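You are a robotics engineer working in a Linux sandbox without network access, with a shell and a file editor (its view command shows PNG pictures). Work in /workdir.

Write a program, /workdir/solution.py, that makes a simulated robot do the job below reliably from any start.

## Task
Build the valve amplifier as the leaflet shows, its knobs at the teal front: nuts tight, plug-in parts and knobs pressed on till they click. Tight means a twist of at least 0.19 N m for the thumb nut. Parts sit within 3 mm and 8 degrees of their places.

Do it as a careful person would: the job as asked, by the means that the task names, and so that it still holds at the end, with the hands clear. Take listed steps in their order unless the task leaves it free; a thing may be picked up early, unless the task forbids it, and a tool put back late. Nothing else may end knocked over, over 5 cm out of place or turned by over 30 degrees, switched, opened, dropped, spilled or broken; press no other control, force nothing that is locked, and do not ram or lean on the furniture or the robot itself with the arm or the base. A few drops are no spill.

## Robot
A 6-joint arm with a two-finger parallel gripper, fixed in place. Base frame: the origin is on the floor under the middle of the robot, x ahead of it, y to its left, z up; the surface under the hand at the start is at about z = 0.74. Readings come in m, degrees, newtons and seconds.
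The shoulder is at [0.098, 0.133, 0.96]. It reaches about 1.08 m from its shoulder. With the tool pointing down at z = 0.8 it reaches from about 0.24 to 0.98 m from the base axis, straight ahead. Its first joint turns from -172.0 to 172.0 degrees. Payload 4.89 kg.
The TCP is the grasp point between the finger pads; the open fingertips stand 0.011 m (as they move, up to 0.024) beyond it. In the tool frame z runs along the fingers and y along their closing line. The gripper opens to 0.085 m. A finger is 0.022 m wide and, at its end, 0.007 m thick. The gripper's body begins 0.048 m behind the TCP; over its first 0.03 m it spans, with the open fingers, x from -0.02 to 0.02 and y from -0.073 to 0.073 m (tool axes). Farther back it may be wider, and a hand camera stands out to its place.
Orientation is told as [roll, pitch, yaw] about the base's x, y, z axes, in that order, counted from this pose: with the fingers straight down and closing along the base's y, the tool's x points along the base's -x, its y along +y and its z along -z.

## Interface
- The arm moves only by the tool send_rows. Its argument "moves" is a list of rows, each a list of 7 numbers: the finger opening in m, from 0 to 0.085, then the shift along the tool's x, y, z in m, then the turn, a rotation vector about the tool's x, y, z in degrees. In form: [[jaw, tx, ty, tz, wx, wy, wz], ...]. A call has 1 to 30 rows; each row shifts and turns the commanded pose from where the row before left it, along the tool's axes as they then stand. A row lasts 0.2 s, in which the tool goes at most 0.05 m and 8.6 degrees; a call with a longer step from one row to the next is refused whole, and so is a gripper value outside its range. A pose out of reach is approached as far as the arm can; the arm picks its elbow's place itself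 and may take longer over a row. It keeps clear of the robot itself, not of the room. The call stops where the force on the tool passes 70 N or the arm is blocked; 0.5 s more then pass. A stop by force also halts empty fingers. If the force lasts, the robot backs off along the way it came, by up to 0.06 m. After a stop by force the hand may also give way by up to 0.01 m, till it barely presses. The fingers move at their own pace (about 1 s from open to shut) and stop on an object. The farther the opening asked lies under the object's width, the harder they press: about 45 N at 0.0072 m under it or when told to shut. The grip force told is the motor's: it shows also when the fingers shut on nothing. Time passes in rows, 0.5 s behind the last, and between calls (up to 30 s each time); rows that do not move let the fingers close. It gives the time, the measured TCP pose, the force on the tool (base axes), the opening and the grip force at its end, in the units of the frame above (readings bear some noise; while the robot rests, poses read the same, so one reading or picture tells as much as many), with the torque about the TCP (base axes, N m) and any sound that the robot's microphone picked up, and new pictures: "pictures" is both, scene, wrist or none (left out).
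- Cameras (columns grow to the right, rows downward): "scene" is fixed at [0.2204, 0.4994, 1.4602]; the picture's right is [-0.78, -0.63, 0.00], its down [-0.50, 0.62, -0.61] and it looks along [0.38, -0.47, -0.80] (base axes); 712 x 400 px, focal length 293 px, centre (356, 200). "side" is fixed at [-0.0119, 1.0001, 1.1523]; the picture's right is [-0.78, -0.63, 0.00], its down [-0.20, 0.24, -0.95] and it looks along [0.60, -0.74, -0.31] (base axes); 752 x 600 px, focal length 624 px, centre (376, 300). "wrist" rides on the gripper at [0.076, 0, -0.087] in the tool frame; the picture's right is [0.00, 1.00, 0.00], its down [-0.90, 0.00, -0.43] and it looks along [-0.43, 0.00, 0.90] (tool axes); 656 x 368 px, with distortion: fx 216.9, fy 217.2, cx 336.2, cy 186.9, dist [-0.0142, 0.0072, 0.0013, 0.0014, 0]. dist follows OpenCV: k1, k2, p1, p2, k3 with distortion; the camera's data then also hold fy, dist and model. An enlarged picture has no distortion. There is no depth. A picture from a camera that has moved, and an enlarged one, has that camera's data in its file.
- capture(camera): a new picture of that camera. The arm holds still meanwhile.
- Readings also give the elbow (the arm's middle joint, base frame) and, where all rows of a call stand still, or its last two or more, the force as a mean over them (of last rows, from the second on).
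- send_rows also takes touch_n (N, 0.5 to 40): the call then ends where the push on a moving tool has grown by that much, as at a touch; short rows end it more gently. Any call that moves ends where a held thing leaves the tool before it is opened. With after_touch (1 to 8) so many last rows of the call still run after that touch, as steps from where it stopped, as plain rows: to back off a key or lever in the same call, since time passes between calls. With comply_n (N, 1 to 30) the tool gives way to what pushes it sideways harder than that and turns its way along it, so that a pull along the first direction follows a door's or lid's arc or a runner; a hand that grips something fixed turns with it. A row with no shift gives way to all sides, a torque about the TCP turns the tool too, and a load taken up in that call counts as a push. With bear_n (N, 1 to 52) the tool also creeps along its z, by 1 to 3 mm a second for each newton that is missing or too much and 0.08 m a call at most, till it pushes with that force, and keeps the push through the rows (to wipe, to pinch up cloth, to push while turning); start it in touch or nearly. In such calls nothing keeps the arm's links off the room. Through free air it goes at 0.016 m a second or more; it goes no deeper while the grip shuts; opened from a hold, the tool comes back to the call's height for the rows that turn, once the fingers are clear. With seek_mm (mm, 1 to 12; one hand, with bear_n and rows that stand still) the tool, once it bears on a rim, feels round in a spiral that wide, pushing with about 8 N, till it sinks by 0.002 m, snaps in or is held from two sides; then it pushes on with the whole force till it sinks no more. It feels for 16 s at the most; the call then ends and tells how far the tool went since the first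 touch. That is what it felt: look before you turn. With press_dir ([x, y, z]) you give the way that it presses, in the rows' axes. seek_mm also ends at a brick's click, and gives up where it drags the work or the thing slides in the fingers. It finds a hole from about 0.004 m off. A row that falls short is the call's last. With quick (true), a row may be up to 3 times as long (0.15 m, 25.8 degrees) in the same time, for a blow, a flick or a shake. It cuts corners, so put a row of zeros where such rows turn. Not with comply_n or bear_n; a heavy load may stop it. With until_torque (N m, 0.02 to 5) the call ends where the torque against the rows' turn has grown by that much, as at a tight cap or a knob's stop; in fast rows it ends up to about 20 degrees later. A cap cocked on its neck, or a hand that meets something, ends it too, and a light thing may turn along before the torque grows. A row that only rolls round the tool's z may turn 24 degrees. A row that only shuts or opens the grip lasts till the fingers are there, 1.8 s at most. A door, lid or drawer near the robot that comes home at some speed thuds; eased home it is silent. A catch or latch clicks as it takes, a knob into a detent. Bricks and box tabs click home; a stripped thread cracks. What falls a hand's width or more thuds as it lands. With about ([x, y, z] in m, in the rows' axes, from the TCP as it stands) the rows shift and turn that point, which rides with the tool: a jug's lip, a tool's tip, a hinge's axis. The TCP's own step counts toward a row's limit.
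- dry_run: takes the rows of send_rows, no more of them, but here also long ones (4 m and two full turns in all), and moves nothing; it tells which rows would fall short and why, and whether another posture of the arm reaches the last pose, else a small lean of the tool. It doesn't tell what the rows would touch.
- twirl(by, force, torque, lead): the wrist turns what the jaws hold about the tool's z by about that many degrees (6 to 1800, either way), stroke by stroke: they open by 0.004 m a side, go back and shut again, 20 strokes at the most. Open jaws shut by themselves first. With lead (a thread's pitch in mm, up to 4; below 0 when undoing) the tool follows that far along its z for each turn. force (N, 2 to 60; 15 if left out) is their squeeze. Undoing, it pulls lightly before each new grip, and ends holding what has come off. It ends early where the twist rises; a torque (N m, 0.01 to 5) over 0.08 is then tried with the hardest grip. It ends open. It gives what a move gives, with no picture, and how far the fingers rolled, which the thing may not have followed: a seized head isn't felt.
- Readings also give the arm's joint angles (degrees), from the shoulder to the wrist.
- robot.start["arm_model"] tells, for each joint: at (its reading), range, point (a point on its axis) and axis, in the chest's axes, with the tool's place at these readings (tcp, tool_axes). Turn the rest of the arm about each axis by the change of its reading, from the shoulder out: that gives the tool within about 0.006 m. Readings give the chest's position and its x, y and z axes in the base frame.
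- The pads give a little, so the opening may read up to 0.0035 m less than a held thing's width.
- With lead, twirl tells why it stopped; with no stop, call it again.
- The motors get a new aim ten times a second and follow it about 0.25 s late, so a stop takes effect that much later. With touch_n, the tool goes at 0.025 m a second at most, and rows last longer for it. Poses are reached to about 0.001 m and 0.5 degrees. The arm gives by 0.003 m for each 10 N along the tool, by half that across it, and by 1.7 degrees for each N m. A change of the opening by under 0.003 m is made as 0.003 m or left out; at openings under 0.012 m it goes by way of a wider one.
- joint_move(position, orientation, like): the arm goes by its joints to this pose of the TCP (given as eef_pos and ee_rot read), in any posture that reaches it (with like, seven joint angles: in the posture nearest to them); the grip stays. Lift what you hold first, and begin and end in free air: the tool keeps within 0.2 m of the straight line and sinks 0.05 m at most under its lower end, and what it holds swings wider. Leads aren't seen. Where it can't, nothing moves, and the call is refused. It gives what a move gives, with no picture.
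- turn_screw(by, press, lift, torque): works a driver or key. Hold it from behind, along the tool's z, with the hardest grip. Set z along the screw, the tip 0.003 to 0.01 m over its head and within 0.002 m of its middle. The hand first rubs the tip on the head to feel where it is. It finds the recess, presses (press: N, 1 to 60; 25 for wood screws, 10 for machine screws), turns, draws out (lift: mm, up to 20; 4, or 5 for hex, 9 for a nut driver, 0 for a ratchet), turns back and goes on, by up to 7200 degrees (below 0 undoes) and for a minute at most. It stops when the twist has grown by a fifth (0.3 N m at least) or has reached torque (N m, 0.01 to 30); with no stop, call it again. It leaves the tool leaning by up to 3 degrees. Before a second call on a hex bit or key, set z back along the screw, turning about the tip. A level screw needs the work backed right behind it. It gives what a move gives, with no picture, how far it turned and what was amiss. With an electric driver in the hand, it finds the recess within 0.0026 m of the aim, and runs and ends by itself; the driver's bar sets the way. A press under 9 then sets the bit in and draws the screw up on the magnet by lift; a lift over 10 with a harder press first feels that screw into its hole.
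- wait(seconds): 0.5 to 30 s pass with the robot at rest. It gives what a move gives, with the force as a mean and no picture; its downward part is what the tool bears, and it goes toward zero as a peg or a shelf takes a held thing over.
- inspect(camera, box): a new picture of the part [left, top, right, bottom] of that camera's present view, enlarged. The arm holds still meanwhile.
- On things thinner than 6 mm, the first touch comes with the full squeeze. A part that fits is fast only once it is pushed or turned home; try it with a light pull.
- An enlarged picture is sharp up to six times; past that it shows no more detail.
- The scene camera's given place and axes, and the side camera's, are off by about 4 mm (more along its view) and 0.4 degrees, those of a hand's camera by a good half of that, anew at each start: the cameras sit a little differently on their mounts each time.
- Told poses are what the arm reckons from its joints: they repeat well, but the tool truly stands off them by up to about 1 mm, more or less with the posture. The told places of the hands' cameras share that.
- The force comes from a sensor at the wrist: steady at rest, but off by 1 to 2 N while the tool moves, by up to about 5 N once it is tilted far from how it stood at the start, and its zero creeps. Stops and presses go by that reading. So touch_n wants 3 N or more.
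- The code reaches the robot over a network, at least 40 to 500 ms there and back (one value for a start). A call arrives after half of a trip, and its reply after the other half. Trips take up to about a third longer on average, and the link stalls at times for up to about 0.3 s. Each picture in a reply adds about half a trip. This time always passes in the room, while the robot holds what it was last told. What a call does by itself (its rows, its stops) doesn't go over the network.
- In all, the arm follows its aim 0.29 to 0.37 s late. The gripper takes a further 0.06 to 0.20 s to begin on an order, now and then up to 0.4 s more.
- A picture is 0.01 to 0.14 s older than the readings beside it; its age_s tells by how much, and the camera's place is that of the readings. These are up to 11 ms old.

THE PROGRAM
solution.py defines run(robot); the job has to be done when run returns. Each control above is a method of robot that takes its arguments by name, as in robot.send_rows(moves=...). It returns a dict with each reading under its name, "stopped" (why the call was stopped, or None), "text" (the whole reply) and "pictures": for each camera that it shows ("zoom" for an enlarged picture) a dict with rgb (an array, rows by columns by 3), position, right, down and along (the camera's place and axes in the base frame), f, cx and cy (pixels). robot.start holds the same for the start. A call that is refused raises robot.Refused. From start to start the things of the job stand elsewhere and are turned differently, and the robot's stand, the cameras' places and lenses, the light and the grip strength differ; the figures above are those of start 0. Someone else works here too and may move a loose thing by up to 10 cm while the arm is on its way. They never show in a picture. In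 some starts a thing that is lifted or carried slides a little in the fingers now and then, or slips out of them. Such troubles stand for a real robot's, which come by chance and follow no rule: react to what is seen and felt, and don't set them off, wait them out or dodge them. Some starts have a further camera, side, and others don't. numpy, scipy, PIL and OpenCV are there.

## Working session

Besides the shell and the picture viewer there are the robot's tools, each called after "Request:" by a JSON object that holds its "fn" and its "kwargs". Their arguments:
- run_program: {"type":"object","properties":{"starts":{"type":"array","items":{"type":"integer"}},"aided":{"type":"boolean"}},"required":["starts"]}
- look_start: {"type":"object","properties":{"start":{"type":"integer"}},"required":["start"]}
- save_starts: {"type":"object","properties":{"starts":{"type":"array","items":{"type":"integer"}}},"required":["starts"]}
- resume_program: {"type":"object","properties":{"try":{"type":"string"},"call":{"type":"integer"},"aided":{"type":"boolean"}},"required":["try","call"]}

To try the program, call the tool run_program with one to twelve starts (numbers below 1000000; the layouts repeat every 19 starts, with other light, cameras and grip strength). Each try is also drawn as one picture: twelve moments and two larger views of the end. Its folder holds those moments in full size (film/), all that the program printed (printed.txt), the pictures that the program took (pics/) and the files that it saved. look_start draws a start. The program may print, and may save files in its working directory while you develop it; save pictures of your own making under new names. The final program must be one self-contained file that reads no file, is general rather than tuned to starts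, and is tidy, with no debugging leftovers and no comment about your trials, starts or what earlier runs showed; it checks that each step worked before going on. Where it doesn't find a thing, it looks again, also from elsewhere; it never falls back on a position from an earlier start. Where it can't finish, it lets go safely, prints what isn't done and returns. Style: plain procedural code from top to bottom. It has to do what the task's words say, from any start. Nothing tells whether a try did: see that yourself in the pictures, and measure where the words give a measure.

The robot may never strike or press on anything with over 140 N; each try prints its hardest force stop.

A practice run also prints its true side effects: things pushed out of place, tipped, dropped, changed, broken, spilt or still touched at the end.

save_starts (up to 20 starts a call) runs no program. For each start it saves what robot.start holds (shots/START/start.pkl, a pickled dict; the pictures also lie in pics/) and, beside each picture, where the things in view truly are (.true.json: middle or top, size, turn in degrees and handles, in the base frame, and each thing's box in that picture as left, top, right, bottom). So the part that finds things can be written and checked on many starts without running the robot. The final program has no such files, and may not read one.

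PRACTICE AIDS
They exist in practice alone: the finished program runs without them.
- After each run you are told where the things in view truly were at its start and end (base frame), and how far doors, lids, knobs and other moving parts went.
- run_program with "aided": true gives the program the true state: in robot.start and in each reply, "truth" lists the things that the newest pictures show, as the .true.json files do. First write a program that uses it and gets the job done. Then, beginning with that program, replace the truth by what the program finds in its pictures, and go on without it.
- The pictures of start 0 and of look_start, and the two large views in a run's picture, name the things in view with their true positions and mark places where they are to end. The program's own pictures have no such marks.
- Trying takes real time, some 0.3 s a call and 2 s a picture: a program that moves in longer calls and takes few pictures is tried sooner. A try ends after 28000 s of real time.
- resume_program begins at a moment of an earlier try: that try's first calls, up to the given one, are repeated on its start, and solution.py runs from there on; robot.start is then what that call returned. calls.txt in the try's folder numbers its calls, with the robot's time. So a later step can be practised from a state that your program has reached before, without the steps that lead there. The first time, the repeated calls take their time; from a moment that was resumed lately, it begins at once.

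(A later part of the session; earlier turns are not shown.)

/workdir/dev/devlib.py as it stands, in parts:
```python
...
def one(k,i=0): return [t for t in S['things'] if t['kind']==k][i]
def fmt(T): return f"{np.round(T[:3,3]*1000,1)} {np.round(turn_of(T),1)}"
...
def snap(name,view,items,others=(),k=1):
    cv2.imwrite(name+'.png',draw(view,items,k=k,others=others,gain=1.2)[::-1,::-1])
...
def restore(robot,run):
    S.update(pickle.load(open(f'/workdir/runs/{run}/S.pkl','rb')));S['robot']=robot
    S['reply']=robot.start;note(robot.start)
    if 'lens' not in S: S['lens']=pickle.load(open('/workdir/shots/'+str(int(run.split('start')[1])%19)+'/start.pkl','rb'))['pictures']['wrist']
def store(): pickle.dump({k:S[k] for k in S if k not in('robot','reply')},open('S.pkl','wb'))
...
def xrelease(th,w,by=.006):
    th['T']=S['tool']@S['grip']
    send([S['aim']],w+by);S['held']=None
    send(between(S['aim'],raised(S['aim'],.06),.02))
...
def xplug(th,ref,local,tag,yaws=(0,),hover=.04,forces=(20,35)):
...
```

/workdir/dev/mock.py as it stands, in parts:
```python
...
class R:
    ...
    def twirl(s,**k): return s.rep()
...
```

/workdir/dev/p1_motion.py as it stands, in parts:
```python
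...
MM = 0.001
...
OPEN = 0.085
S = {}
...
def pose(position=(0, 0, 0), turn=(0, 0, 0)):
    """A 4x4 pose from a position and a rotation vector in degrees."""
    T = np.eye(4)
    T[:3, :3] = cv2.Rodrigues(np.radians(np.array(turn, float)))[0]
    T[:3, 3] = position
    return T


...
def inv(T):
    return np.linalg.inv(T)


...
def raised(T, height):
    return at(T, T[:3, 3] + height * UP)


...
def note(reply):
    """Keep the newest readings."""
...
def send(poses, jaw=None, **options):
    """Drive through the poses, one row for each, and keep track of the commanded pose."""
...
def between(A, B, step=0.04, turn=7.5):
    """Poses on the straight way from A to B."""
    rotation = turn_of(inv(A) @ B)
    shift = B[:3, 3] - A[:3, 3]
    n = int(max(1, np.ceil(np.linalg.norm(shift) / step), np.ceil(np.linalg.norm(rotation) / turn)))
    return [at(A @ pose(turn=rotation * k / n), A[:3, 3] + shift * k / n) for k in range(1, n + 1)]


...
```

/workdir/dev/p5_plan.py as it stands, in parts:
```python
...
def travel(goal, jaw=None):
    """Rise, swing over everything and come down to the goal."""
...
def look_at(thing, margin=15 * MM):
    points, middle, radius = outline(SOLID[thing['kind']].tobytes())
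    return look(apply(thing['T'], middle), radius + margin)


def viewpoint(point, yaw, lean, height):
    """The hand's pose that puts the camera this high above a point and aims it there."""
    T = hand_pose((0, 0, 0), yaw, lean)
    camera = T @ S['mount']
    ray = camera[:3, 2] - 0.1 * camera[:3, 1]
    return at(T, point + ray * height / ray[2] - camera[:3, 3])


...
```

Request:
{"fn": "run_program", "kwargs": {"starts": [27,46], "aided": true}}

```text
start 27: the program ran to its end; ended at 294 s after 127 calls; force stops 0; side effects: none; picture: runs/019_start27/film.png
truly, at the start (base frame, m): amplifier chassis middle [0.556, 0.29, 0.776], turned -90.0 degrees; amplifier board middle [0.722, 0.46, 0.78], turned -85.0 degrees; top plate middle [0.735, 0.254, 0.764], turned -90.0 degrees; spacer sleeve middle [0.649, 0.319, 0.757], turned 2.0 degrees; spacer sleeve middle [0.511, 0.167, 0.757], turned -176.0 degrees; spacer sleeve middle [0.451, 0.364, 0.757], turned -145.0 degrees; spacer sleeve middle [0.458, 0.193, 0.757], turned -23.0 degrees; transformer middle [0.58, 0.532, 0.754], turned -85.0 degrees; speaker relay middle [0.329, 0.439, 0.75], turned -174.0 degrees; finned regulator middle [0.496, 0.62, 0.748], turned -142.0 degrees; can capacitor middle [0.643, 0.616, 0.751], turned 54.0 degrees; can capacitor middle [0.427, 0.421, 0.751], turned -41.0 degrees; radio valve middle [0.692, 0.069, 0.779], turned -95.0 degrees; radio valve middle [0.687, 0.016, 0.779], turned -95.0 degrees; control knob middle [0.607, 0.427, 0.748], turned -88.0 degrees; control knob middle [0.552, 0.468, 0.748], turned -69.0 degrees
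truly, at the end (base frame, m): amplifier chassis middle [0.556, 0.29, 0.776], turned -90.0 degrees; amplifier board middle [0.558, 0.29, 0.789], turned -90.0 degrees; top plate middle [0.558, 0.29, 0.809], turned -90.0 degrees; spacer sleeve middle [0.51, 0.371, 0.782], turned 90.0 degrees; spacer sleeve middle [0.51, 0.208, 0.782], turned -30.0 degrees; spacer sleeve middle [0.605, 0.371, 0.782], turned 167.0 degrees; spacer sleeve middle [0.606, 0.21, 0.782], turned -2.0 degrees; transformer middle [0.58, 0.532, 0.754], turned -85.0 degrees; speaker relay middle [0.329, 0.439, 0.75], turned -174.0 degrees; finned regulator middle [0.496, 0.62, 0.748], turned -142.0 degrees; can capacitor middle [0.643, 0.616, 0.751], turned 54.0 degrees; can capacitor middle [0.427, 0.421, 0.751], turned -41.0 degrees; radio valve middle [0.692, 0.069, 0.779], turned -95.0 degrees; radio valve middle [0.687, 0.016, 0.779], turned -95.0 degrees; control knob middle [0.607, 0.427, 0.748], turned -88.0 degrees; control knob middle [0.552, 0.468, 0.748], turned -69.0 degrees
7 F [0.7 0.3 0.9] w 14.9 g 37.7 
[ 0.3  0.6 -0.1] [-0.1 -0.1 -0.1]
sl1 [ 0.   0.  41.5] [127.3 127.3   0. ] 0.015
sl1 prefit 0.95 [ 0.2 -0.2 -0. ]
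sl1_0 inhand 0.8 shift(tool) [-0.13  0.13  0.03] turn [ 0.21 -0.42 -0.  ]
w 0.0149 None
ref 0.91 [ 0.  -0.3  0. ] [ 0.  -0.  -0.1]
sl1_2 inhand 0.8 shift(tool) [-0.3  -0.02  0.47] turn [-0.09  0.19  0.  ]
down | None | z 806.9 F [-0.2 -0.3  4.2] w 14.9 g 38.1 
[ 0.   0.3 -0.6] [ 0.1 -0.  -0.2]
sl2 [ 0.   0.  41.5] [ 90.  155.9   0. ] 0.015
sl2 prefit 0.93 [ 0.9 -0.7 -0. ]
sl2_0 inhand 0.78 shift(tool) [-1.89  0.1   2.15] turn [-0.02  1.24 -0.  ]
w 0.0143 None
ref 0.95 [-0.1 -0.6 -0. ] [-0.  -0.  -0.2]
sl2_2 inhand 0.82 shift(tool) [ 0.89  0.03 -1.08] turn [ 0.04 -1.32  0.  ]
down | stopped in row 28: touch | z 806.5 F [0.8 0.  1.2] w 14.3 g 38.0 
[-0.1 -0.   1. ] [ 0.   0.3 -0.3]
sl3 [ 0.   0.  41.5] [  23.5 -178.5   -0. ] 0.015
sl3 prefit 0.99 [-0.5 -0.1 -0. ]
sl3_0 inhand 0.81 shift(tool) [-0.22  0.13  0.71] turn [ 0.17 -0.22  0.  ]
w 0.0143 None
ref 0.93 [-0.2  0.8  0. ] [0.  0.  0.2]
sl3_2 inhand 0.76 shift(tool) [ 0.23 -0.04 -0.36] turn [-0.14 -0.04  0.  ]
down | stopped in row 28: touch | z 807.1 F [0.8 0.  0.9] w 14.3 g 37.5 
[-0.3  0.2  0.4] [ 0.2 -0.1  0.2]
c 0.88991725
plate [ 0.  32.  27.4] [  0. 180.   0.] 0.016
plate prefit 0.93 [ 0.2 -0.2 -0. ]
plate_0 inhand 0.87 shift(tool) [0.05 0.85 0.11] turn [-0.34 -0.06  0.08]
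w 0.0159 None
ref 0.0 [0. 0. 0.] [ 0. -0.  0.]
plate_2 inhand 0.87 shift(tool) [-0.01  0.01  0.09] turn [ 0.02  0.03 -0.  ]
down | stopped in row 14: touch | z 829.9 F [ 0.2 -0.2  0.4] w 15.9 g 37.4 
[ 0.   0.2 -0.1] [ 0.2  0.1 -0.1]
nut [ 0.   0.  27.6] [127.3 127.3   0. ] 0.024399999999999998
nut prefit 0.93 [-0.2  0.3 -0. ]
nut_0 inhand 0.96 shift(tool) [-0.2   0.17  0.94] turn [-0.79 -0.38  0.01]
w 0.0248 None
ref 0.89 [ 0.3 -0.   0. ] [ 0. -0.  0.]
nut_2 inhand 0.99 shift(tool) [ 0.07 -0.03 -0.12] turn [ 0.13 -0.21  0.  ]
down | stopped in row 8: touch | z 836.6 F [ 0.  -0.1  0.3] w 24.8 g 38.1 
[0.4 0.  6.3] [-0.  -0.2  0. ]
[26.1, 25.0, 0.0, 107.7, 132.4, 89.8, -154.2]
clock: 293.6
eef_pos: [0.5093, 0.3703, 0.8344]
ee_rot: [0.4, 0.9, 0.4]
contact_force: [0.2, 0.1, -0.6]
mean force: [0.21, 0.14, -0.55]
ft_torque: [0.01, 0.01, 0.0]
width: 0.0381
grip_force: 0.0
joint angles: [25.9, 25.2, 0.0, 107.6, 132.2, 89.2, 25.4]
elbow: [0.2199, 0.0851, 1.3439]
chest position: [0.0, 0.0001, 0.96]
chest axes: [[1.0, 0.0, 0.0], [0.0, 1.0, 0.0], [0.0, 0.0, 1.0]]
fingers rolled: 720.0
strokes: 5

start 46: the program ran to its end; ended at 293 s after 125 calls; force stops 0; side effects: none; picture: runs/019_start46/film.png
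truly, at the start (base frame, m): amplifier chassis middle [0.556, 0.29, 0.776], turned -90.0 degrees; amplifier board middle [0.722, 0.46, 0.78], turned -85.0 degrees; top plate middle [0.735, 0.254, 0.764], turned -90.0 degrees; spacer sleeve middle [0.649, 0.319, 0.757], turned 2.0 degrees; spacer sleeve middle [0.511, 0.167, 0.757], turned -176.0 degrees; spacer sleeve middle [0.451, 0.364, 0.757], turned -145.0 degrees; spacer sleeve middle [0.458, 0.193, 0.757], turned -23.0 degrees; transformer middle [0.58, 0.532, 0.754], turned -85.0 degrees; speaker relay middle [0.329, 0.439, 0.75], turned -174.0 degrees; finned regulator middle [0.496, 0.62, 0.748], turned -142.0 degrees; can capacitor middle [0.643, 0.617, 0.751], turned 54.0 degrees; can capacitor middle [0.427, 0.421, 0.751], turned -40.0 degrees; radio valve middle [0.692, 0.07, 0.779], turned -95.0 degrees; radio valve middle [0.687, 0.016, 0.779], turned -95.0 degrees; control knob middle [0.607, 0.427, 0.748], turned -88.0 degrees; control knob middle [0.552, 0.468, 0.748], turned -69.0 degrees
truly, at the end (base frame, m): amplifier chassis middle [0.556, 0.29, 0.776], turned -90.0 degrees; amplifier board middle [0.559, 0.29, 0.789], turned -90.0 degrees; top plate middle [0.559, 0.29, 0.809], turned -90.0 degrees; spacer sleeve middle [0.511, 0.371, 0.782], turned 90.0 degrees; spacer sleeve middle [0.51, 0.21, 0.782], turned 120.0 degrees; spacer sleeve middle [0.607, 0.371, 0.782], turned -132.0 degrees; spacer sleeve middle [0.606, 0.209, 0.782], turned -151.0 degrees; transformer middle [0.58, 0.532, 0.754], turned -85.0 degrees; speaker relay middle [0.329, 0.439, 0.75], turned -174.0 degrees; finned regulator middle [0.496, 0.62, 0.748], turned -142.0 degrees; can capacitor middle [0.643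, 0.617, 0.751], turned 54.0 degrees; can capacitor middle [0.427, 0.421, 0.751], turned -40.0 degrees; radio valve middle [0.692, 0.07, 0.779], turned -95.0 degrees; radio valve middle [0.687, 0.016, 0.779], turned -95.0 degrees; control knob middle [0.607, 0.427, 0.748], turned -88.0 degrees; control knob middle [0.552, 0.468, 0.748], turned -69.0 degrees
[-0.1  0.4  0.4] w 14.8 g 29.3 
[-0.2  0.2 -0.1] [ 0.1 -0.1 -0.4]
sl1 [ 0.   0.  41.5] [ 127.3 -127.3   -0. ] 0.015
sl1 prefit 0.91 [0.8 0.2 0. ]
sl1_0 inhand 0.72 shift(tool) [-0.24  0.14  0.19] turn [ 0.42 -0.07 -0.  ]
w 0.0148 None
ref 0.87 [-0.4 -0.9  0. ] [ 0.  0. -0.]
sl1_2 inhand 0.7 shift(tool) [-0.05  0.01  0.06] turn [-0.03 -0.1  -0.  ]
down | stopped in row 29: touch | z 807.1 F [0.4 0.1 0. ] w 14.8 g 29.8 
[-0.2 -0.3  0.1] [0.2 0.  0.3]
sl2 [ 0.   0.  41.5] [155.9 -90.    0. ] 0.015
sl2 prefit 0.83 [ 0.8  0.1 -0. ]
sl2_0 inhand 0.71 shift(tool) [-0.12  0.19 -0.1 ] turn [ 0.01 -0.17 -0.  ]
w 0.0144 None
ref 0.81 [0.7 1.1 0. ] [ 0.  -0.   0.1]
sl2_2 inhand 0.61 shift(tool) [ 0.07 -0.07 -0.1 ] turn [-0.04 -0.37  0.  ]
down | stopped in row 29: touch | z 806.7 F [ 0.2 -0.2  0. ] w 14.4 g 29.6 
[0.3 0.  0.3] [-0.  -0.1 -0.2]
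sl3 [ 0.   0.  41.5] [  23.5 -178.5   -0. ] 0.015
sl3 prefit 0.89 [0.3 0.  0. ]
sl3_0 inhand 0.72 shift(tool) [0.3  0.16 0.22] turn [-0.08 -0.26 -0.  ]
w 0.0144 None
ref 0.58 [-0.2 -1.3  0. ] [-0.  0. -0.]
sl3_2 inhand 0.6 shift(tool) [ 0.11 -0.05 -0.14] turn [-0.03 -0.23  0.  ]
down | stopped in row 28: touch | z 806.4 F [-0.3  0.1  0.4] w 14.4 g 29.0 
[0.3 0.3 0.4] [-0.1 -0.2  0.3]
c 0.75950986
plate [ 0.  32.  27.4] [  0. 180.   0.] 0.016
plate prefit 0.83 [-0.  -0.1  0. ]
plate_0 inhand 0.76 shift(tool) [0.21 0.91 0.03] turn [-0.07 -0.04 -0.11]
w 0.016 None
ref 0.0 [-0.  0.  0.] [-0.  0.  0.]
plate_2 inhand 0.78 shift(tool) [0.01 0.07 0.17] turn [ 0.18 -0.08 -0.05]
down | stopped in row 13: touch | z 830.0 F [-0.5  0.3  0.2] w 16.0 g 29.9 
[-0.3  0.2  0.2] [-0.1 -0.1 -0.2]
nut [ 0.   0.  27.6] [127.3 127.3   0. ] 0.024399999999999998
nut prefit 0.85 [ 0.1 -0.  -0. ]
nut_0 inhand 0.87 shift(tool) [0.11 0.13 0.46] turn [0.25 0.06 0.  ]
w 0.0248 None
ref 0.71 [-0.4  0.6  0. ] [-0. -0. -0.]
nut_2 inhand 0.88 shift(tool) [ 0.03 -0.04 -0.1 ] turn [ 0.31 -0.69 -0.  ]
down | stopped in row 6: touch | z 838.7 F [-0.6  0.1 -0.2] w 24.8 g 29.7 
[0.2 0.  8.9] [-0.1  0.1 -0. ]
[26.2, 25.0, 0.0, 107.5, 132.6, 90.1, -154.0]
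clock: 293.4
eef_pos: [0.5103, 0.3715, 0.8369]
ee_rot: [-0.5, 0.1, 0.1]
contact_force: [0.2, 0.1, 0.2]
mean force: [0.24, -0.08, -0.06]
ft_torque: [-0.01, 0.04, -0.01]
width: 0.0376
grip_force: 0.0
joint angles: [26.4, 25.2, 0.0, 107.3, 132.3, 90.4, 26.3]
elbow: [0.219, 0.0872, 1.3441]
chest position: [0.0001, -0.0, 0.9601]
chest axes: [[1.0, 0.0, 0.0], [0.0, 1.0, 0.0], [0.0, 0.0, 1.0]]
fingers rolled: 720.0
strokes: 5
```

```bash
cd /workdir; cat > solution.py <<'E'
exec(open('/workdir/dev/devlib.py').read())
def tw(**k):
    r=note(S['robot'].twirl(**k));S['aim']=S['tool'];print(k,[l for l in r['text'].split('\n')[12:]],'z',r['eef_pos'][2],r['ft_torque'],r['contact_force']);return r
def run(robot):
    restore(robot,'019_start27');S['aim']=S['tool'];S['held']=None;S['jaw']=.038
    b,c,p=one('board'),one('chassis'),one('plate')
    n=one('nut',3);seat=p['T']@pose((-.081,-.048,0));n['T']=raised(seat,.004)
    def nut(tag):
        v=look_at(n);n['T'],s=fit(SHAPE['nut'],n['T'],[v],(.3,.3,5,1,1,0),2*MM);print(tag,round(s,2),fmt(inv(seat)@n['T']));snap(tag,v,[(SHAPE['nut'],n['T'])])
    nut('n0')
    for k in range(4):
        r=tw(by=720,force=15,torque=.25,lead=1.0);nut(f'n{k+1}')
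        if 'twist' in r['text'] or 'tight' in r['text']: break
    send(between(S['aim'],raised(S['aim'],.05),.02))
    for i in (0,1):
        v=one('valve',i)
        w,goal=xplug(v,b,pose((SOCKETS[i][0]*MM,-.001,0)),f'v{i}',range(0,360,15),.05,(6,12,20,30));xrelease(v,w)
    for i in (0,1,2):
        v=one('knob',i)
        w,goal=xplug(v,b,pose((SHAFTS[i][0]*MM,-.039,.038)),f'k{i}',range(0,360,15),.03,(6,12,20,30));xrelease(v,w)
    travel(viewpoint(c['T'][:3,3],20,20,.22),OPEN);v=look_at(c);snap('end',v,[])
    store()
E
python3 dev/mock.py 8 2>&1 | grep -E "^(v.|k.|NO|Trace|.*Error) " | cut -c1-100
```

```text
v0 [ 0.   0.  64.2] [ 23.5 178.5   0. ] 0.022
v0 prefit 0.0 [-0.  0.  0.]
v1 [ 0.   0.  64.2] [109.6 142.8   0. ] 0.022
v1 prefit 0.0 [0. 0. 0.]
k0 [ 0.   0.  28.3] [ 46.6 173.9   0. ] 0.021
k0 prefit 0.0 [-0. -0.  0.]
k1 [ 0.   0.  28.3] [ 68.9 166.3   0. ] 0.021
k1 prefit 0.0 [-0. -0.  0.]
k2 [ 0.   0.  28.3] [127.3 127.3   0. ] 0.021
k2 prefit 0.0 [-0. -0.  0.]
```

Request:
{"fn": "resume_program", "kwargs": {"try": "019_start27", "call": 127}}

```text
start 27: the program ran to its end; ended at 612 s after 102 calls; force stops 0; side effects: none; picture: runs/020_start27/film.png
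truly, at the start (base frame, m): amplifier chassis middle [0.556, 0.29, 0.776], turned -90.0 degrees; amplifier board middle [0.722, 0.46, 0.78], turned -85.0 degrees; top plate middle [0.735, 0.254, 0.764], turned -90.0 degrees; spacer sleeve middle [0.649, 0.319, 0.757], turned 2.0 degrees; spacer sleeve middle [0.511, 0.167, 0.757], turned -176.0 degrees; spacer sleeve middle [0.451, 0.364, 0.757], turned -145.0 degrees; spacer sleeve middle [0.458, 0.193, 0.757], turned -23.0 degrees; transformer middle [0.58, 0.532, 0.754], turned -85.0 degrees; speaker relay middle [0.329, 0.439, 0.75], turned -174.0 degrees; finned regulator middle [0.496, 0.62, 0.748], turned -142.0 degrees; can capacitor middle [0.643, 0.616, 0.751], turned 54.0 degrees; can capacitor middle [0.427, 0.421, 0.751], turned -41.0 degrees; radio valve middle [0.692, 0.069, 0.779], turned -95.0 degrees; radio valve middle [0.687, 0.016, 0.779], turned -95.0 degrees; control knob middle [0.607, 0.427, 0.748], turned -88.0 degrees; control knob middle [0.552, 0.468, 0.748], turned -69.0 degrees
truly, at the end (base frame, m): amplifier chassis middle [0.556, 0.29, 0.776], turned -90.0 degrees; amplifier board middle [0.558, 0.29, 0.789], turned -90.0 degrees; top plate middle [0.558, 0.289, 0.809], turned -89.0 degrees; spacer sleeve middle [0.51, 0.37, 0.782], turned 90.0 degrees; spacer sleeve middle [0.51, 0.208, 0.782], turned -30.0 degrees; spacer sleeve middle [0.605, 0.371, 0.782], turned 167.0 degrees; spacer sleeve middle [0.606, 0.21, 0.782], turned -2.0 degrees; transformer middle [0.58, 0.532, 0.754], turned -85.0 degrees; speaker relay middle [0.329, 0.439, 0.75], turned -174.0 degrees; finned regulator middle [0.496, 0.62, 0.748], turned -142.0 degrees; can capacitor middle [0.643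, 0.616, 0.751], turned 54.0 degrees; can capacitor middle [0.427, 0.421, 0.751], turned -41.0 degrees; radio valve middle [0.556, 0.315, 0.802], turned 45.0 degrees; radio valve middle [0.557, 0.265, 0.802], turned -74.0 degrees; control knob middle [0.518, 0.326, 0.812], turned 30.0 degrees; control knob middle [0.519, 0.29, 0.812], turned 136.0 degrees
in row 21: touch | z 841.7 F [ 0.5 -0.1  0.1] w 21.3 g 37.9 
[-0.5  0.2 10.6] [0.2 0.1 0.2]
bear6 | None | z 833.7 F [-0.1  2.   4.8] w 21.3 g 38.0 
[-0.7  0.2  2.6] [-0.   0.2  0.2]
bear12 | None | z 833.6 F [-1.8 -0.2 12.1] w 21.3 g 38.0 
[-0.8  0.3  2.5] [ 0.1 -0.   0.2]
bear20 | None | z 833.5 F [-2.  -1.2 21.2] w 21.3 g 37.7 
[-1.1  0.4  2.4] [0.3 0.2 0.2]
bear30 | None | z 831.1 F [-4.1  0.1 28.1] w 21.3 g 37.3 {'heard': 'snap'}
[-1.3 -0.1  0. ] [0.1 0.4 0.2]
k0 [ 0.   0.  28.3] [ 46.6 173.9   0. ] 0.021
k0 prefit 0.95 [ 0.3 -0.6 -0. ]
k0_0 inhand 0.91 shift(tool) [-0.4   0.11  0.61] turn [-0.22 -0.27  0.  ]
w 0.0205 None
ref 0.92 [-0.2 -0.7  0. ] [-0.   0.   0.3]
k0_2 inhand 0.88 shift(tool) [ 1.09 -0.   -1.21] turn [-0.03  1.24 -0.  ]
down | stopped in row 14: touch | z 833.1 F [ 0.2 -0.6  0.6] w 20.5 g 37.5 
[0.2 0.3 3. ] [-0.2 -0.2  0. ]
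bear6 | None | z 833.0 F [-0.7 -1.5  5.4] w 20.5 g 38.0 
[0.3 0.3 2.9] [-0.2 -0.2  0. ]
bear12 | None | z 832.9 F [-2.4 -1.9 12.3] w 20.5 g 38.1 
[0.3 0.2 2.8] [-0.2 -0.2  0. ]
bear20 | None | z 831.1 F [-2.5 -3.8 16.3] w 20.8 g 37.8 {'heard': 'snap'}
[ 0.2 -0.1  1. ] [-0.2 -0.4  0. ]
k1 [ 0.   0.  28.3] [ 68.9 166.3   0. ] 0.021
k1 prefit 0.89 [ 1.  -0.6  0. ]
k1_0 inhand 0.91 shift(tool) [-0.18  0.1   0.74] turn [-0.4   0.12  0.  ]
w 0.0208 None
ref 0.89 [-0.2  0.   0. ] [-0.  -0.   0.3]
k1_2 inhand 0.92 shift(tool) [ 0.19  0.03 -0.38] turn [-0.09 -0.45  0.  ]
down | stopped in row 14: touch | z 833.6 F [ 0.7 -0.6  0.8] w 20.8 g 37.9 
[ 0.1 -0.4  2.1] [-0.2  0.1  0.2]
bear6 | None | z 833.5 F [ 0.1 -0.8  5.4] w 20.8 g 37.5 
[ 0.1 -0.4  2. ] [-0.2  0.1  0.2]
bear12 | None | z 833.4 F [ 1.  -1.6  9.4] w 20.8 g 37.7 
[ 0.3 -0.7  1.9] [-0.4  0.1  0.2]
bear20 | None | z 831.1 F [-3.1 -2.  17.6] w 20.8 g 37.8 {'heard': 'snap'}
[ 0.1 -0.3 -0.4] [-0.2  0.1  0.2]
k2 [ 0.   0.  28.3] [127.3 127.3   0. ] 0.021
k2 prefit 0.9 [-1.8 -0.4  0. ]
k2_0 inhand 0.88 shift(tool) [-0.25  0.12  0.47] turn [-0.07 -0.1  -0.  ]
w 0.0208 None
ref 0.94 [0.2 0.  0. ] [0.  0.  0.1]
k2_2 inhand 0.86 shift(tool) [ 0.09  0.01 -0.14] turn [-0.18  0.01 -0.  ]
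down | stopped in row 15: touch | z 833.5 F [0.6 0.  0.6] w 20.8 g 38.2 
[-0.1 -0.2  1.8] [-0.   0.   0.1]
bear6 | None | z 833.4 F [ 0.  -0.6  5. ] w 20.8 g 37.4 
[-0.2 -0.   1.7] [-0.   0.   0.1]
bear12 | None | z 833.3 F [ 0.5 -1.  11.7] w 20.8 g 37.6 
[-0.5  0.1  1.6] [0.2 0.1 0.1]
bear20 | None | z 830.1 F [-3.4 -0.4 16.1] w 20.5 g 38.1 {'heard': 'snap'}
[-0.7  0.2 -1.6] [0.1 0.1 0.1]
```

```bash
cd /workdir; ls; ls dev; ls runs; head -40 runs/020_start27/printed.txt | cut -c1-600
```

```text
dev
pics
runs
shots
solution.py
start0
__pycache__
ba.py
devlib.py
lib0.py
m1.py
m2.py
m3.py
mock.py
mont.py
orth.py
p1_motion.py
p2_shapes.py
p3_fit.py
p4_parts.py
p5_plan.py
shp.py
survey_collect.py
sv.py
002_start6
003_start6
004_start6
005_start6
006_start6
007_start4
008_start8
009_start4
009_start6
009_start8
010_start5
010_start8
011_start0
011_start1
011_start2
011_start3
011_start4
011_start5
011_start6
011_start7
011_start8
011_start9
012_start10
012_start11
012_start12
012_start13
012_start14
012_start15
012_start16
012_start17
012_start18
013_start8
014_start8
015_start8
016_start8
017_start8
018_start8
019_start27
019_start46
020_start27
n0 0.92 [-0.2 -0.5  3.2] [0.7 0.2 0. ]
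{'by': 720, 'force': 15, 'torque': 0.25, 'lead': 1.0} ['fingers rolled: 720.0', 'strokes: 6'] z 0.8328 [0.03, 0.02, 0.0] [0.2, -0.3, 0.4]
n1 0.9 [-0.1 -0.6  1.3] [0.5 0.3 0. ]
{'by': 720, 'force': 15, 'torque': 0.25, 'lead': 1.0} ['fingers rolled: 720.0', 'strokes: 6'] z 0.8313 [0.02, 0.03, 0.0] [0.2, -0.2, -0.3]
n2 0.91 [-0.2 -0.6 -0.3] [0.3 0.  0. ]
{'by': 720, 'force': 15, 'torque': 0.25, 'lead': 1.0} ['fingers rolled: 131.0', 'strokes: 4', 'stopped: the twist at the wrist rose to the torque asked for'] z 0.8311 [0.04, 0.04, 0.0] [0.3, -0.3, -0.5]
n3 0.92 [-0.2 -0.7 -1. ] [0.3 0.1 0. ]
v0 [ 0.   0.  64.2] [ 23.5 178.5   0. ] 0.022
v0 prefit 0.87 [ 0.   0.8 -0. ]
v0_0 inhand 0.82 shift(tool) [ 2.45  0.27 -3.31] turn [-0.07 -3.03 -0.  ]
w 0.0213 None
ref 0.84 [ 0.2 -0.5 -0. ] [ 0. -0. -0.]
v0_2 inhand 0.53 shift(tool) [-0.1   0.06  0.06] turn [-0.12  0.02 -0.01]
down | stopped in row 20: touch | z 842.1 F [ 0.1 -0.9 -0.2] w 21.3 g 37.9 
[-0.2 -0.2 12.2] [-0.2 -0.1 -0.1]
bear6 | None | z 835.8 F [-0.3 -0.5  0.1] w 21.3 g 37.7 
[-0.5 -0.5  5.9] [-0.2 -0.1 -0.1]
bear12 | None | z 833.6 F [-2.7 -1.2 12. ] w 21.3 g 37.2 
[-0.5 -0.1  3.7] [-0.2 -0.1 -0.1]
bear20 | None | z 833.5 F [-3.9 -1.6 18.5] w 21.3 g 37.8 
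[-0.3 -0.1  3.6] [-0.2 -0.1  0. ]
bear30 | None | z 831.1 F [-6.  -2.1 27.6] w 21.3 g 37.4 {'heard': 'snap'}
[ 0.4 -0.1  1.2] [-0.3 -0.4  0. ]
v1 [ 0.   0.  64.2] [109.6 142.8   0. ] 0.022
v1 prefit 0.84 [ 0.9 -0.9 -0. ]
v1_0 inhand 0.78 shift(tool) [ 1.05 -0.04 -0.31] turn [ 0.15 -2.33  0.  ]
w 0.0213 None
ref 0.86 [ 0.1  0.4 -0. ] [ 0.  -0.  -0.1]
v1_2 inhand 0.62 shift(tool) [-0.26  0.03  1.08] turn [-0.11 -0.32 -0.01]
down | stopped in row 21: touch | z 841.7 F [ 0.5 -0.1  0.1] w 21.3 g 37.9 
[-0.5  0.2 10.6] [0.2 0.1 0.2]
bear6 | None | z 833.7 F [-0.1  2.   4.8] w 21.3 g 38.0 
[-0.7  0.2  2.6] [-0.   0.2  0.2]
bear12 | None | z 833.6 F [-1.8 -0.2 12.1] w 21.3 g 38.0 
[-0.8  0.3  2.5] [ 0.1 -0.   0.2]
bear20 | None | z 833.5 F [-2.  -1.2 21.2] w 21.3 g 37.7 
[-1.1  0.4  2.4] [0.3 0.2 0.2]
bear30 | None | z 831.1 F [-4.1  0.1 28.1] w 21.3 g 37.3 {'heard': 'snap'}
[-1.3 -0.1  0. ] [0.1 0.4 0.2]
k0 [ 0.   0.  28.3] [ 46.6 173.9   0. ] 0.021
```

```bash
cd /workdir/dev; cat p1_motion.py; cat p2_shapes.py
```

```text
import functools
import itertools

import cv2
import numpy as np
from scipy import ndimage
from scipy.spatial.transform import Rotation

MM = 0.001
UP = np.array([0.0, 0.0, 1.0])
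DOWN = np.diag([-1.0, 1.0, -1.0, 1.0])
OPEN = 0.085

S = {}


# ---------------------------------------------------------------- poses

def pose(position=(0, 0, 0), turn=(0, 0, 0)):
    """A 4x4 pose from a position and a rotation vector in degrees."""
    T = np.eye(4)
    T[:3, :3] = cv2.Rodrigues(np.radians(np.array(turn, float)))[0]
    T[:3, 3] = position
    return T


def turn_of(T):
    return Rotation.from_matrix(T[:3, :3]).as_rotvec(degrees=True)


def inv(T):
    return np.linalg.inv(T)


def apply(T, points):
    return np.asarray(points, float) @ T[:3, :3].T + T[:3, 3]


def at(T, position):
    T = T.copy()
    T[:3, 3] = position
    return T


def raised(T, height):
    return at(T, T[:3, 3] + height * UP)


def yawed(position, yaw):
    return pose(position, (0, 0, yaw))


def heading(vector):
    return np.degrees(np.arctan2(vector[1], vector[0]))


def wrap(angle):
    return (angle + 180) % 360 - 180


def unit(vector):
    return vector / np.linalg.norm(vector, axis=-1, keepdims=True)


def hand_pose(position, yaw, lean=0.0):
    """Fingers down, the camera looking towards yaw; a lean swings the fingertips that way."""
    return yawed(position, yaw) @ pose(turn=(0, -lean, 0)) @ DOWN


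# ---------------------------------------------------------------- the arm

def learn_arm(start):
    model = start['arm_model']
    point = np.array(model['point']) + start['chest position']
    side = np.array(model['axis'][1])
    flat = lambda v: np.linalg.norm(v - (v @ side) * side)
    S['shoulder'] = point[0]
    S['upper'], S['fore'] = flat(point[3] - point[1]), flat(point[4] - point[3])
    S['wrist'] = abs((point[6] - point[5]) @ model['axis'][5])
    S['offset'] = (point[6] - point[0]) @ side
    S['tool_length'] = (np.array(model['tcp']) - model['point'][5]) @ model['axis'][6]
    S['limits'] = np.array(model['range'])[[0, 1, 3, 4, 5, 6]]
    tool = np.eye(4)
    tool[:3, :3] = Rotation.from_matrix(np.array(start['chest axes']).T @ np.array(model['tool_axes']).T).as_matrix()
    tool[:3, 3] = start['eef_pos']
    S['mount'] = inv(tool) @ told_camera(start['pictures']['wrist'])
    S['aim'], S['lens'] = tool, start['pictures']['wrist']


def solve_arm(T):
    """Joint angles for a tool pose and the points that the forearm and wrist pass through, or None."""
    z = T[:3, 2]
    centre = T[:3, 3] - S['tool_length'] * z - S['shoulder']
    radius = np.hypot(*centre[:2])
    if radius < S['offset'] + 0.1:
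        return None
    q1 = np.arctan2(centre[1], centre[0]) - np.arcsin(S['offset'] / radius)
    out, side = np.array([np.cos(q1), np.sin(q1), 0]), np.array([-np.sin(q1), np.cos(q1), 0])
    link = unit(np.cross(z, side))
    wrist = centre - S['wrist'] * link
    a, b, u, v = S['upper'], S['fore'], wrist @ out, wrist[2]
    bend = (u * u + v * v - a * a - b * b) / (2 * a * b)
    if not -0.85 < bend < 0.975:
        return None
    q3 = np.arccos(bend)
    q2 = np.arctan2(u, v) - np.arctan2(b * np.sin(q3), a + b * bend)
    q = np.degrees([q1, q2, q3, q2 + q3 + np.arctan2(link[2], link @ out), np.arccos(side @ z),
                    np.arctan2(link @ T[:3, 1], -link @ T[:3, 0])])
    if np.any(q < S['limits'][:, 0] + 4) or np.any(q > S['limits'][:, 1] - 4) or abs(q[4] - 90) > 62:
        return None
    elbow, end = a * (np.sin(q2) * out + np.cos(q2) * UP), u * out + v * UP
    chain = [end + k * (elbow - end) for k in (0.45, 0.3, 0.15, 0)] + [(end + wrist) / 2, wrist, centre, centre + 0.07 * z]
    return q, np.array(chain) + S['shoulder']


def note(reply):
    """Keep the newest readings."""
    if 'eef_pos' in reply:
        S['reply'] = reply
        S['tool'] = np.eye(4)
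        S['tool'][:3, :3] = Rotation.from_euler('xyz', reply['ee_rot'], degrees=True).as_matrix() @ DOWN[:3, :3]
        S['tool'][:3, 3] = reply['eef_pos']
    return reply


def send(poses, jaw=None, **options):
    """Drive through the poses, one row for each, and keep track of the commanded pose."""
    S['jaw'] = S['jaw'] if jaw is None else float(np.clip(jaw, 0, OPEN))
    way = [S['aim']] + poses
    steps = [inv(A) @ B for A, B in zip(way, poses)]
    rows = [[S['jaw'], *np.round(step[:3, 3], 6).tolist(), *np.round(turn_of(step), 4).tolist()] for step in steps]
    for first in range(0, len(rows), 30):
        reply = note(S['robot'].send_rows(moves=rows[first:first + 30], **options))
        if reply['stopped']:
            break
    aim = way[-1]
    if reply['stopped'] or 'bear_n' in options:
        along = unit(way[-1][:3, 3] - way[0][:3, 3] + 1e-9 * aim[:3, 2])
        aim = at(aim, aim[:3, 3] + along * (along @ (S['tool'] - aim)[:3, 3]))
    miss = inv(aim) @ S['tool']
    if np.linalg.norm(miss[:3, 3]) > 1.3 * MM or np.linalg.norm(turn_of(miss)) > 0.8:
        S['aim'] = S['tool']
    else:
        S['aim'] = aim @ pose(0.25 * miss[:3, 3], 0.25 * turn_of(miss))
    return reply


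def between(A, B, step=0.04, turn=7.5):
    """Poses on the straight way from A to B."""
    rotation = turn_of(inv(A) @ B)
    shift = B[:3, 3] - A[:3, 3]
    n = int(max(1, np.ceil(np.linalg.norm(shift) / step), np.ceil(np.linalg.norm(rotation) / turn)))
    return [at(A @ pose(turn=rotation * k / n), A[:3, 3] + shift * k / n) for k in range(1, n + 1)]


def sweep(A, B, step=0.045):
    """Poses on an arc about the robot from A to B, turning the way that the wrist allows, or None."""
    ends = solve_arm(A), solve_arm(B)
    if ends[1] is None:
        return None
    a, b = A[:3, 3] - S['shoulder'], B[:3, 3] - S['shoulder']
    swing = wrap(heading(b) - heading(a))
    change = B[:3, :3] @ A[:3, :3].T
    spin = np.degrees(np.arctan2(change[1, 0] - change[0, 1], change[0, 0] + change[1, 1]))
    if ends[0] is not None:
        spin += 360 * np.round(((ends[1][0] - ends[0][0]) @ [1, 0, 0, 0, 0, -1] - spin) / 360)
    rest = turn_of(inv(A) @ yawed((0, 0, 0), -spin) @ B)
    ra, rb = np.hypot(*a[:2]), np.hypot(*b[:2])
    length = np.linalg.norm([max(ra, rb) * np.radians(swing), rb - ra, b[2] - a[2]])
    n = int(max(1, np.ceil(length / step), np.ceil((abs(spin) + np.linalg.norm(rest)) / 8.3)))
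    poses = []
    for t in np.arange(1, n + 1) / n:
        angle, radius = np.radians(heading(a) + t * swing), ra + t * (rb - ra)
        place = S['shoulder'] + [radius * np.cos(angle), radius * np.sin(angle), a[2] + t * (b[2] - a[2])]
        poses.append(at(yawed((0, 0, 0), t * spin) @ A @ pose(turn=t * rest), place))
    return poses


# ---------------------------------------------------------------- cameras

def told_camera(picture):
    T = np.eye(4)
    T[:3, :3] = Rotation.from_matrix(np.array([picture['right'], picture['down'], picture['along']]).T).as_matrix()
    T[:3, 3] = picture['position']
    return T


# ---------------------------------------------------------------- shapes
# A shape is an array of upright prisms: round or not, x, y, bottom, top, half width, half depth.
# A prism without height is an outline drawn on a face.

def box(x, y, bottom, top, width, depth):
    return [0, x * MM, y * MM, bottom * MM, top * MM, width * MM / 2, depth * MM / 2]


def rod(x, y, bottom, top, diameter):
    return [1] + box(x, y, bottom, top, diameter, diameter)[1:]


def edges(shape, spacing, eye=None):
    """Points on the edges of a shape and their directions; a rod's sides are its contours from the eye."""
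    points, ways = [], []
    for is_round, x, y, bottom, top, a, b in shape:
        if is_round:
            n = max(12, int(2 * np.pi * a / spacing))
            angle = np.arange(n) * 2 * np.pi / n
            rim, way = a * np.c_[np.cos(angle), np.sin(angle)], np.c_[-np.sin(angle), np.cos(angle)]
            if eye is None:
                posts = rim[::max(1, n // 8)]
            else:
                angle = np.arctan2(eye[1] - y, eye[0] - x) + np.arccos(min(1, a / np.hypot(eye[0] - x, eye[1] - y))) * np.array([-1, 1])
                posts = a * np.c_[np.cos(angle), np.sin(angle)]
        else:
            posts = np.array([[-a, -b], [a, -b], [a, b], [-a, b]])
            sides = np.roll(posts, -1, 0) - posts
            counts = np.maximum(2, (np.abs(sides).max(1) / spacing).astype(int))
            rim = np.vstack([p + np.outer((np.arange(n) + 0.5) / n, s) for p, s, n in zip(posts, sides, counts)])
            way = np.repeat(unit(sides), counts, 0)
        for z in {bottom, top}:
            points.append(np.c_[rim + (x, y), np.full(len(rim), z)])
            ways.append(np.c_[way, np.zeros(len(rim))])
        levels = np.linspace(bottom, top, int((top - bottom) / spacing) + 2)
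        levels = levels if eye is None else levels[1:-1]
        points.append(np.c_[np.tile(posts + (x, y), (len(levels), 1)), np.repeat(levels, len(posts))])
        ways.append(np.tile(UP, (len(levels) * len(posts), 1)))
    return np.vstack(points), np.vstack(ways)


def distance(shape, points):
    """How far each point is outside the shape."""
    is_round, x, y, bottom, top, a, b = shape.T[:, :, None]
    u, v = np.abs(points[:, 0] - x), np.abs(points[:, 1] - y)
    u, v = np.where(is_round, np.hypot(u, v), u) - a, np.where(is_round, -1, v - b)
    w = np.maximum(bottom - points[:, 2], points[:, 2] - top)
    outside = np.sqrt(np.maximum(u, 0) ** 2 + np.maximum(v, 0) ** 2 + np.maximum(w, 0) ** 2)
    return (outside + np.minimum(np.maximum(np.maximum(u, v), w), 0)).min(0)


def hidden(shape, points, eye, margin=-0.2 * MM):
    """Which points the shape, grown by the margin, hides from the eye."""
    is_round, x, y, bottom, top, a, b = shape[shape[:, 4] - shape[:, 3] > -2 * margin].T[:, :, None]
    ray = eye - points + 1e-9
    u, v = points[:, 0] - x, points[:, 1] - y
    enter, leave = 0.0, 1.0
    for low, high, k in ((-a - u, a - u, 0), (-b - v, b - v, 1), (bottom - points[:, 2], top - points[:, 2], 2)):
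        one, other = (low - margin) / ray[:, k], (high + margin) / ray[:, k]
        enter, leave = np.maximum(enter, np.minimum(one, other)), np.minimum(leave, np.maximum(one, other))
    t = np.clip(-(u * ray[:, 0] + v * ray[:, 1]) / (ray[:, 0] ** 2 + ray[:, 1] ** 2), enter, leave)
    through = np.hypot(u + t * ray[:, 0], v + t * ray[:, 1]) < a + margin
    return ((enter < leave) & (through | (is_round == 0))).any(0)


def fingertip(opening):
    """How far the fingertips stand beyond the grasp point."""
    return np.sqrt(0.0575 ** 2 - (opening / 2 - 0.0055) ** 2) - 0.033


def hand_shape(opening):
    """The gripper in the tool frame, pads first."""
    tip, gap = fingertip(opening) / MM, opening / MM / 2
    fingers = [box(0, side * (gap + thick / 2), tip - start, tip - end, wide, thick)
               for wide, thick, start, end in ((22, 7, 38, 0), (15, 14, 38, 6), (22, 21, 38, 26), (28, 34, 58, 38))
               for side in (-1, 1)]
    return np.array(fingers + [box(0, 0, -60, -47, 36, 2 * min(gap + 46, 76)), box(0, 0, -95, -60, 40, 2 * min(gap + 56, 74)),
                               rod(0, 0, -175, -100, 84), box(-43, 0, -119, -81, 25, 35), box(81, 0, -115, -81, 35, 32),
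                               box(50, 0, -126, -100, 30, 14)])
```

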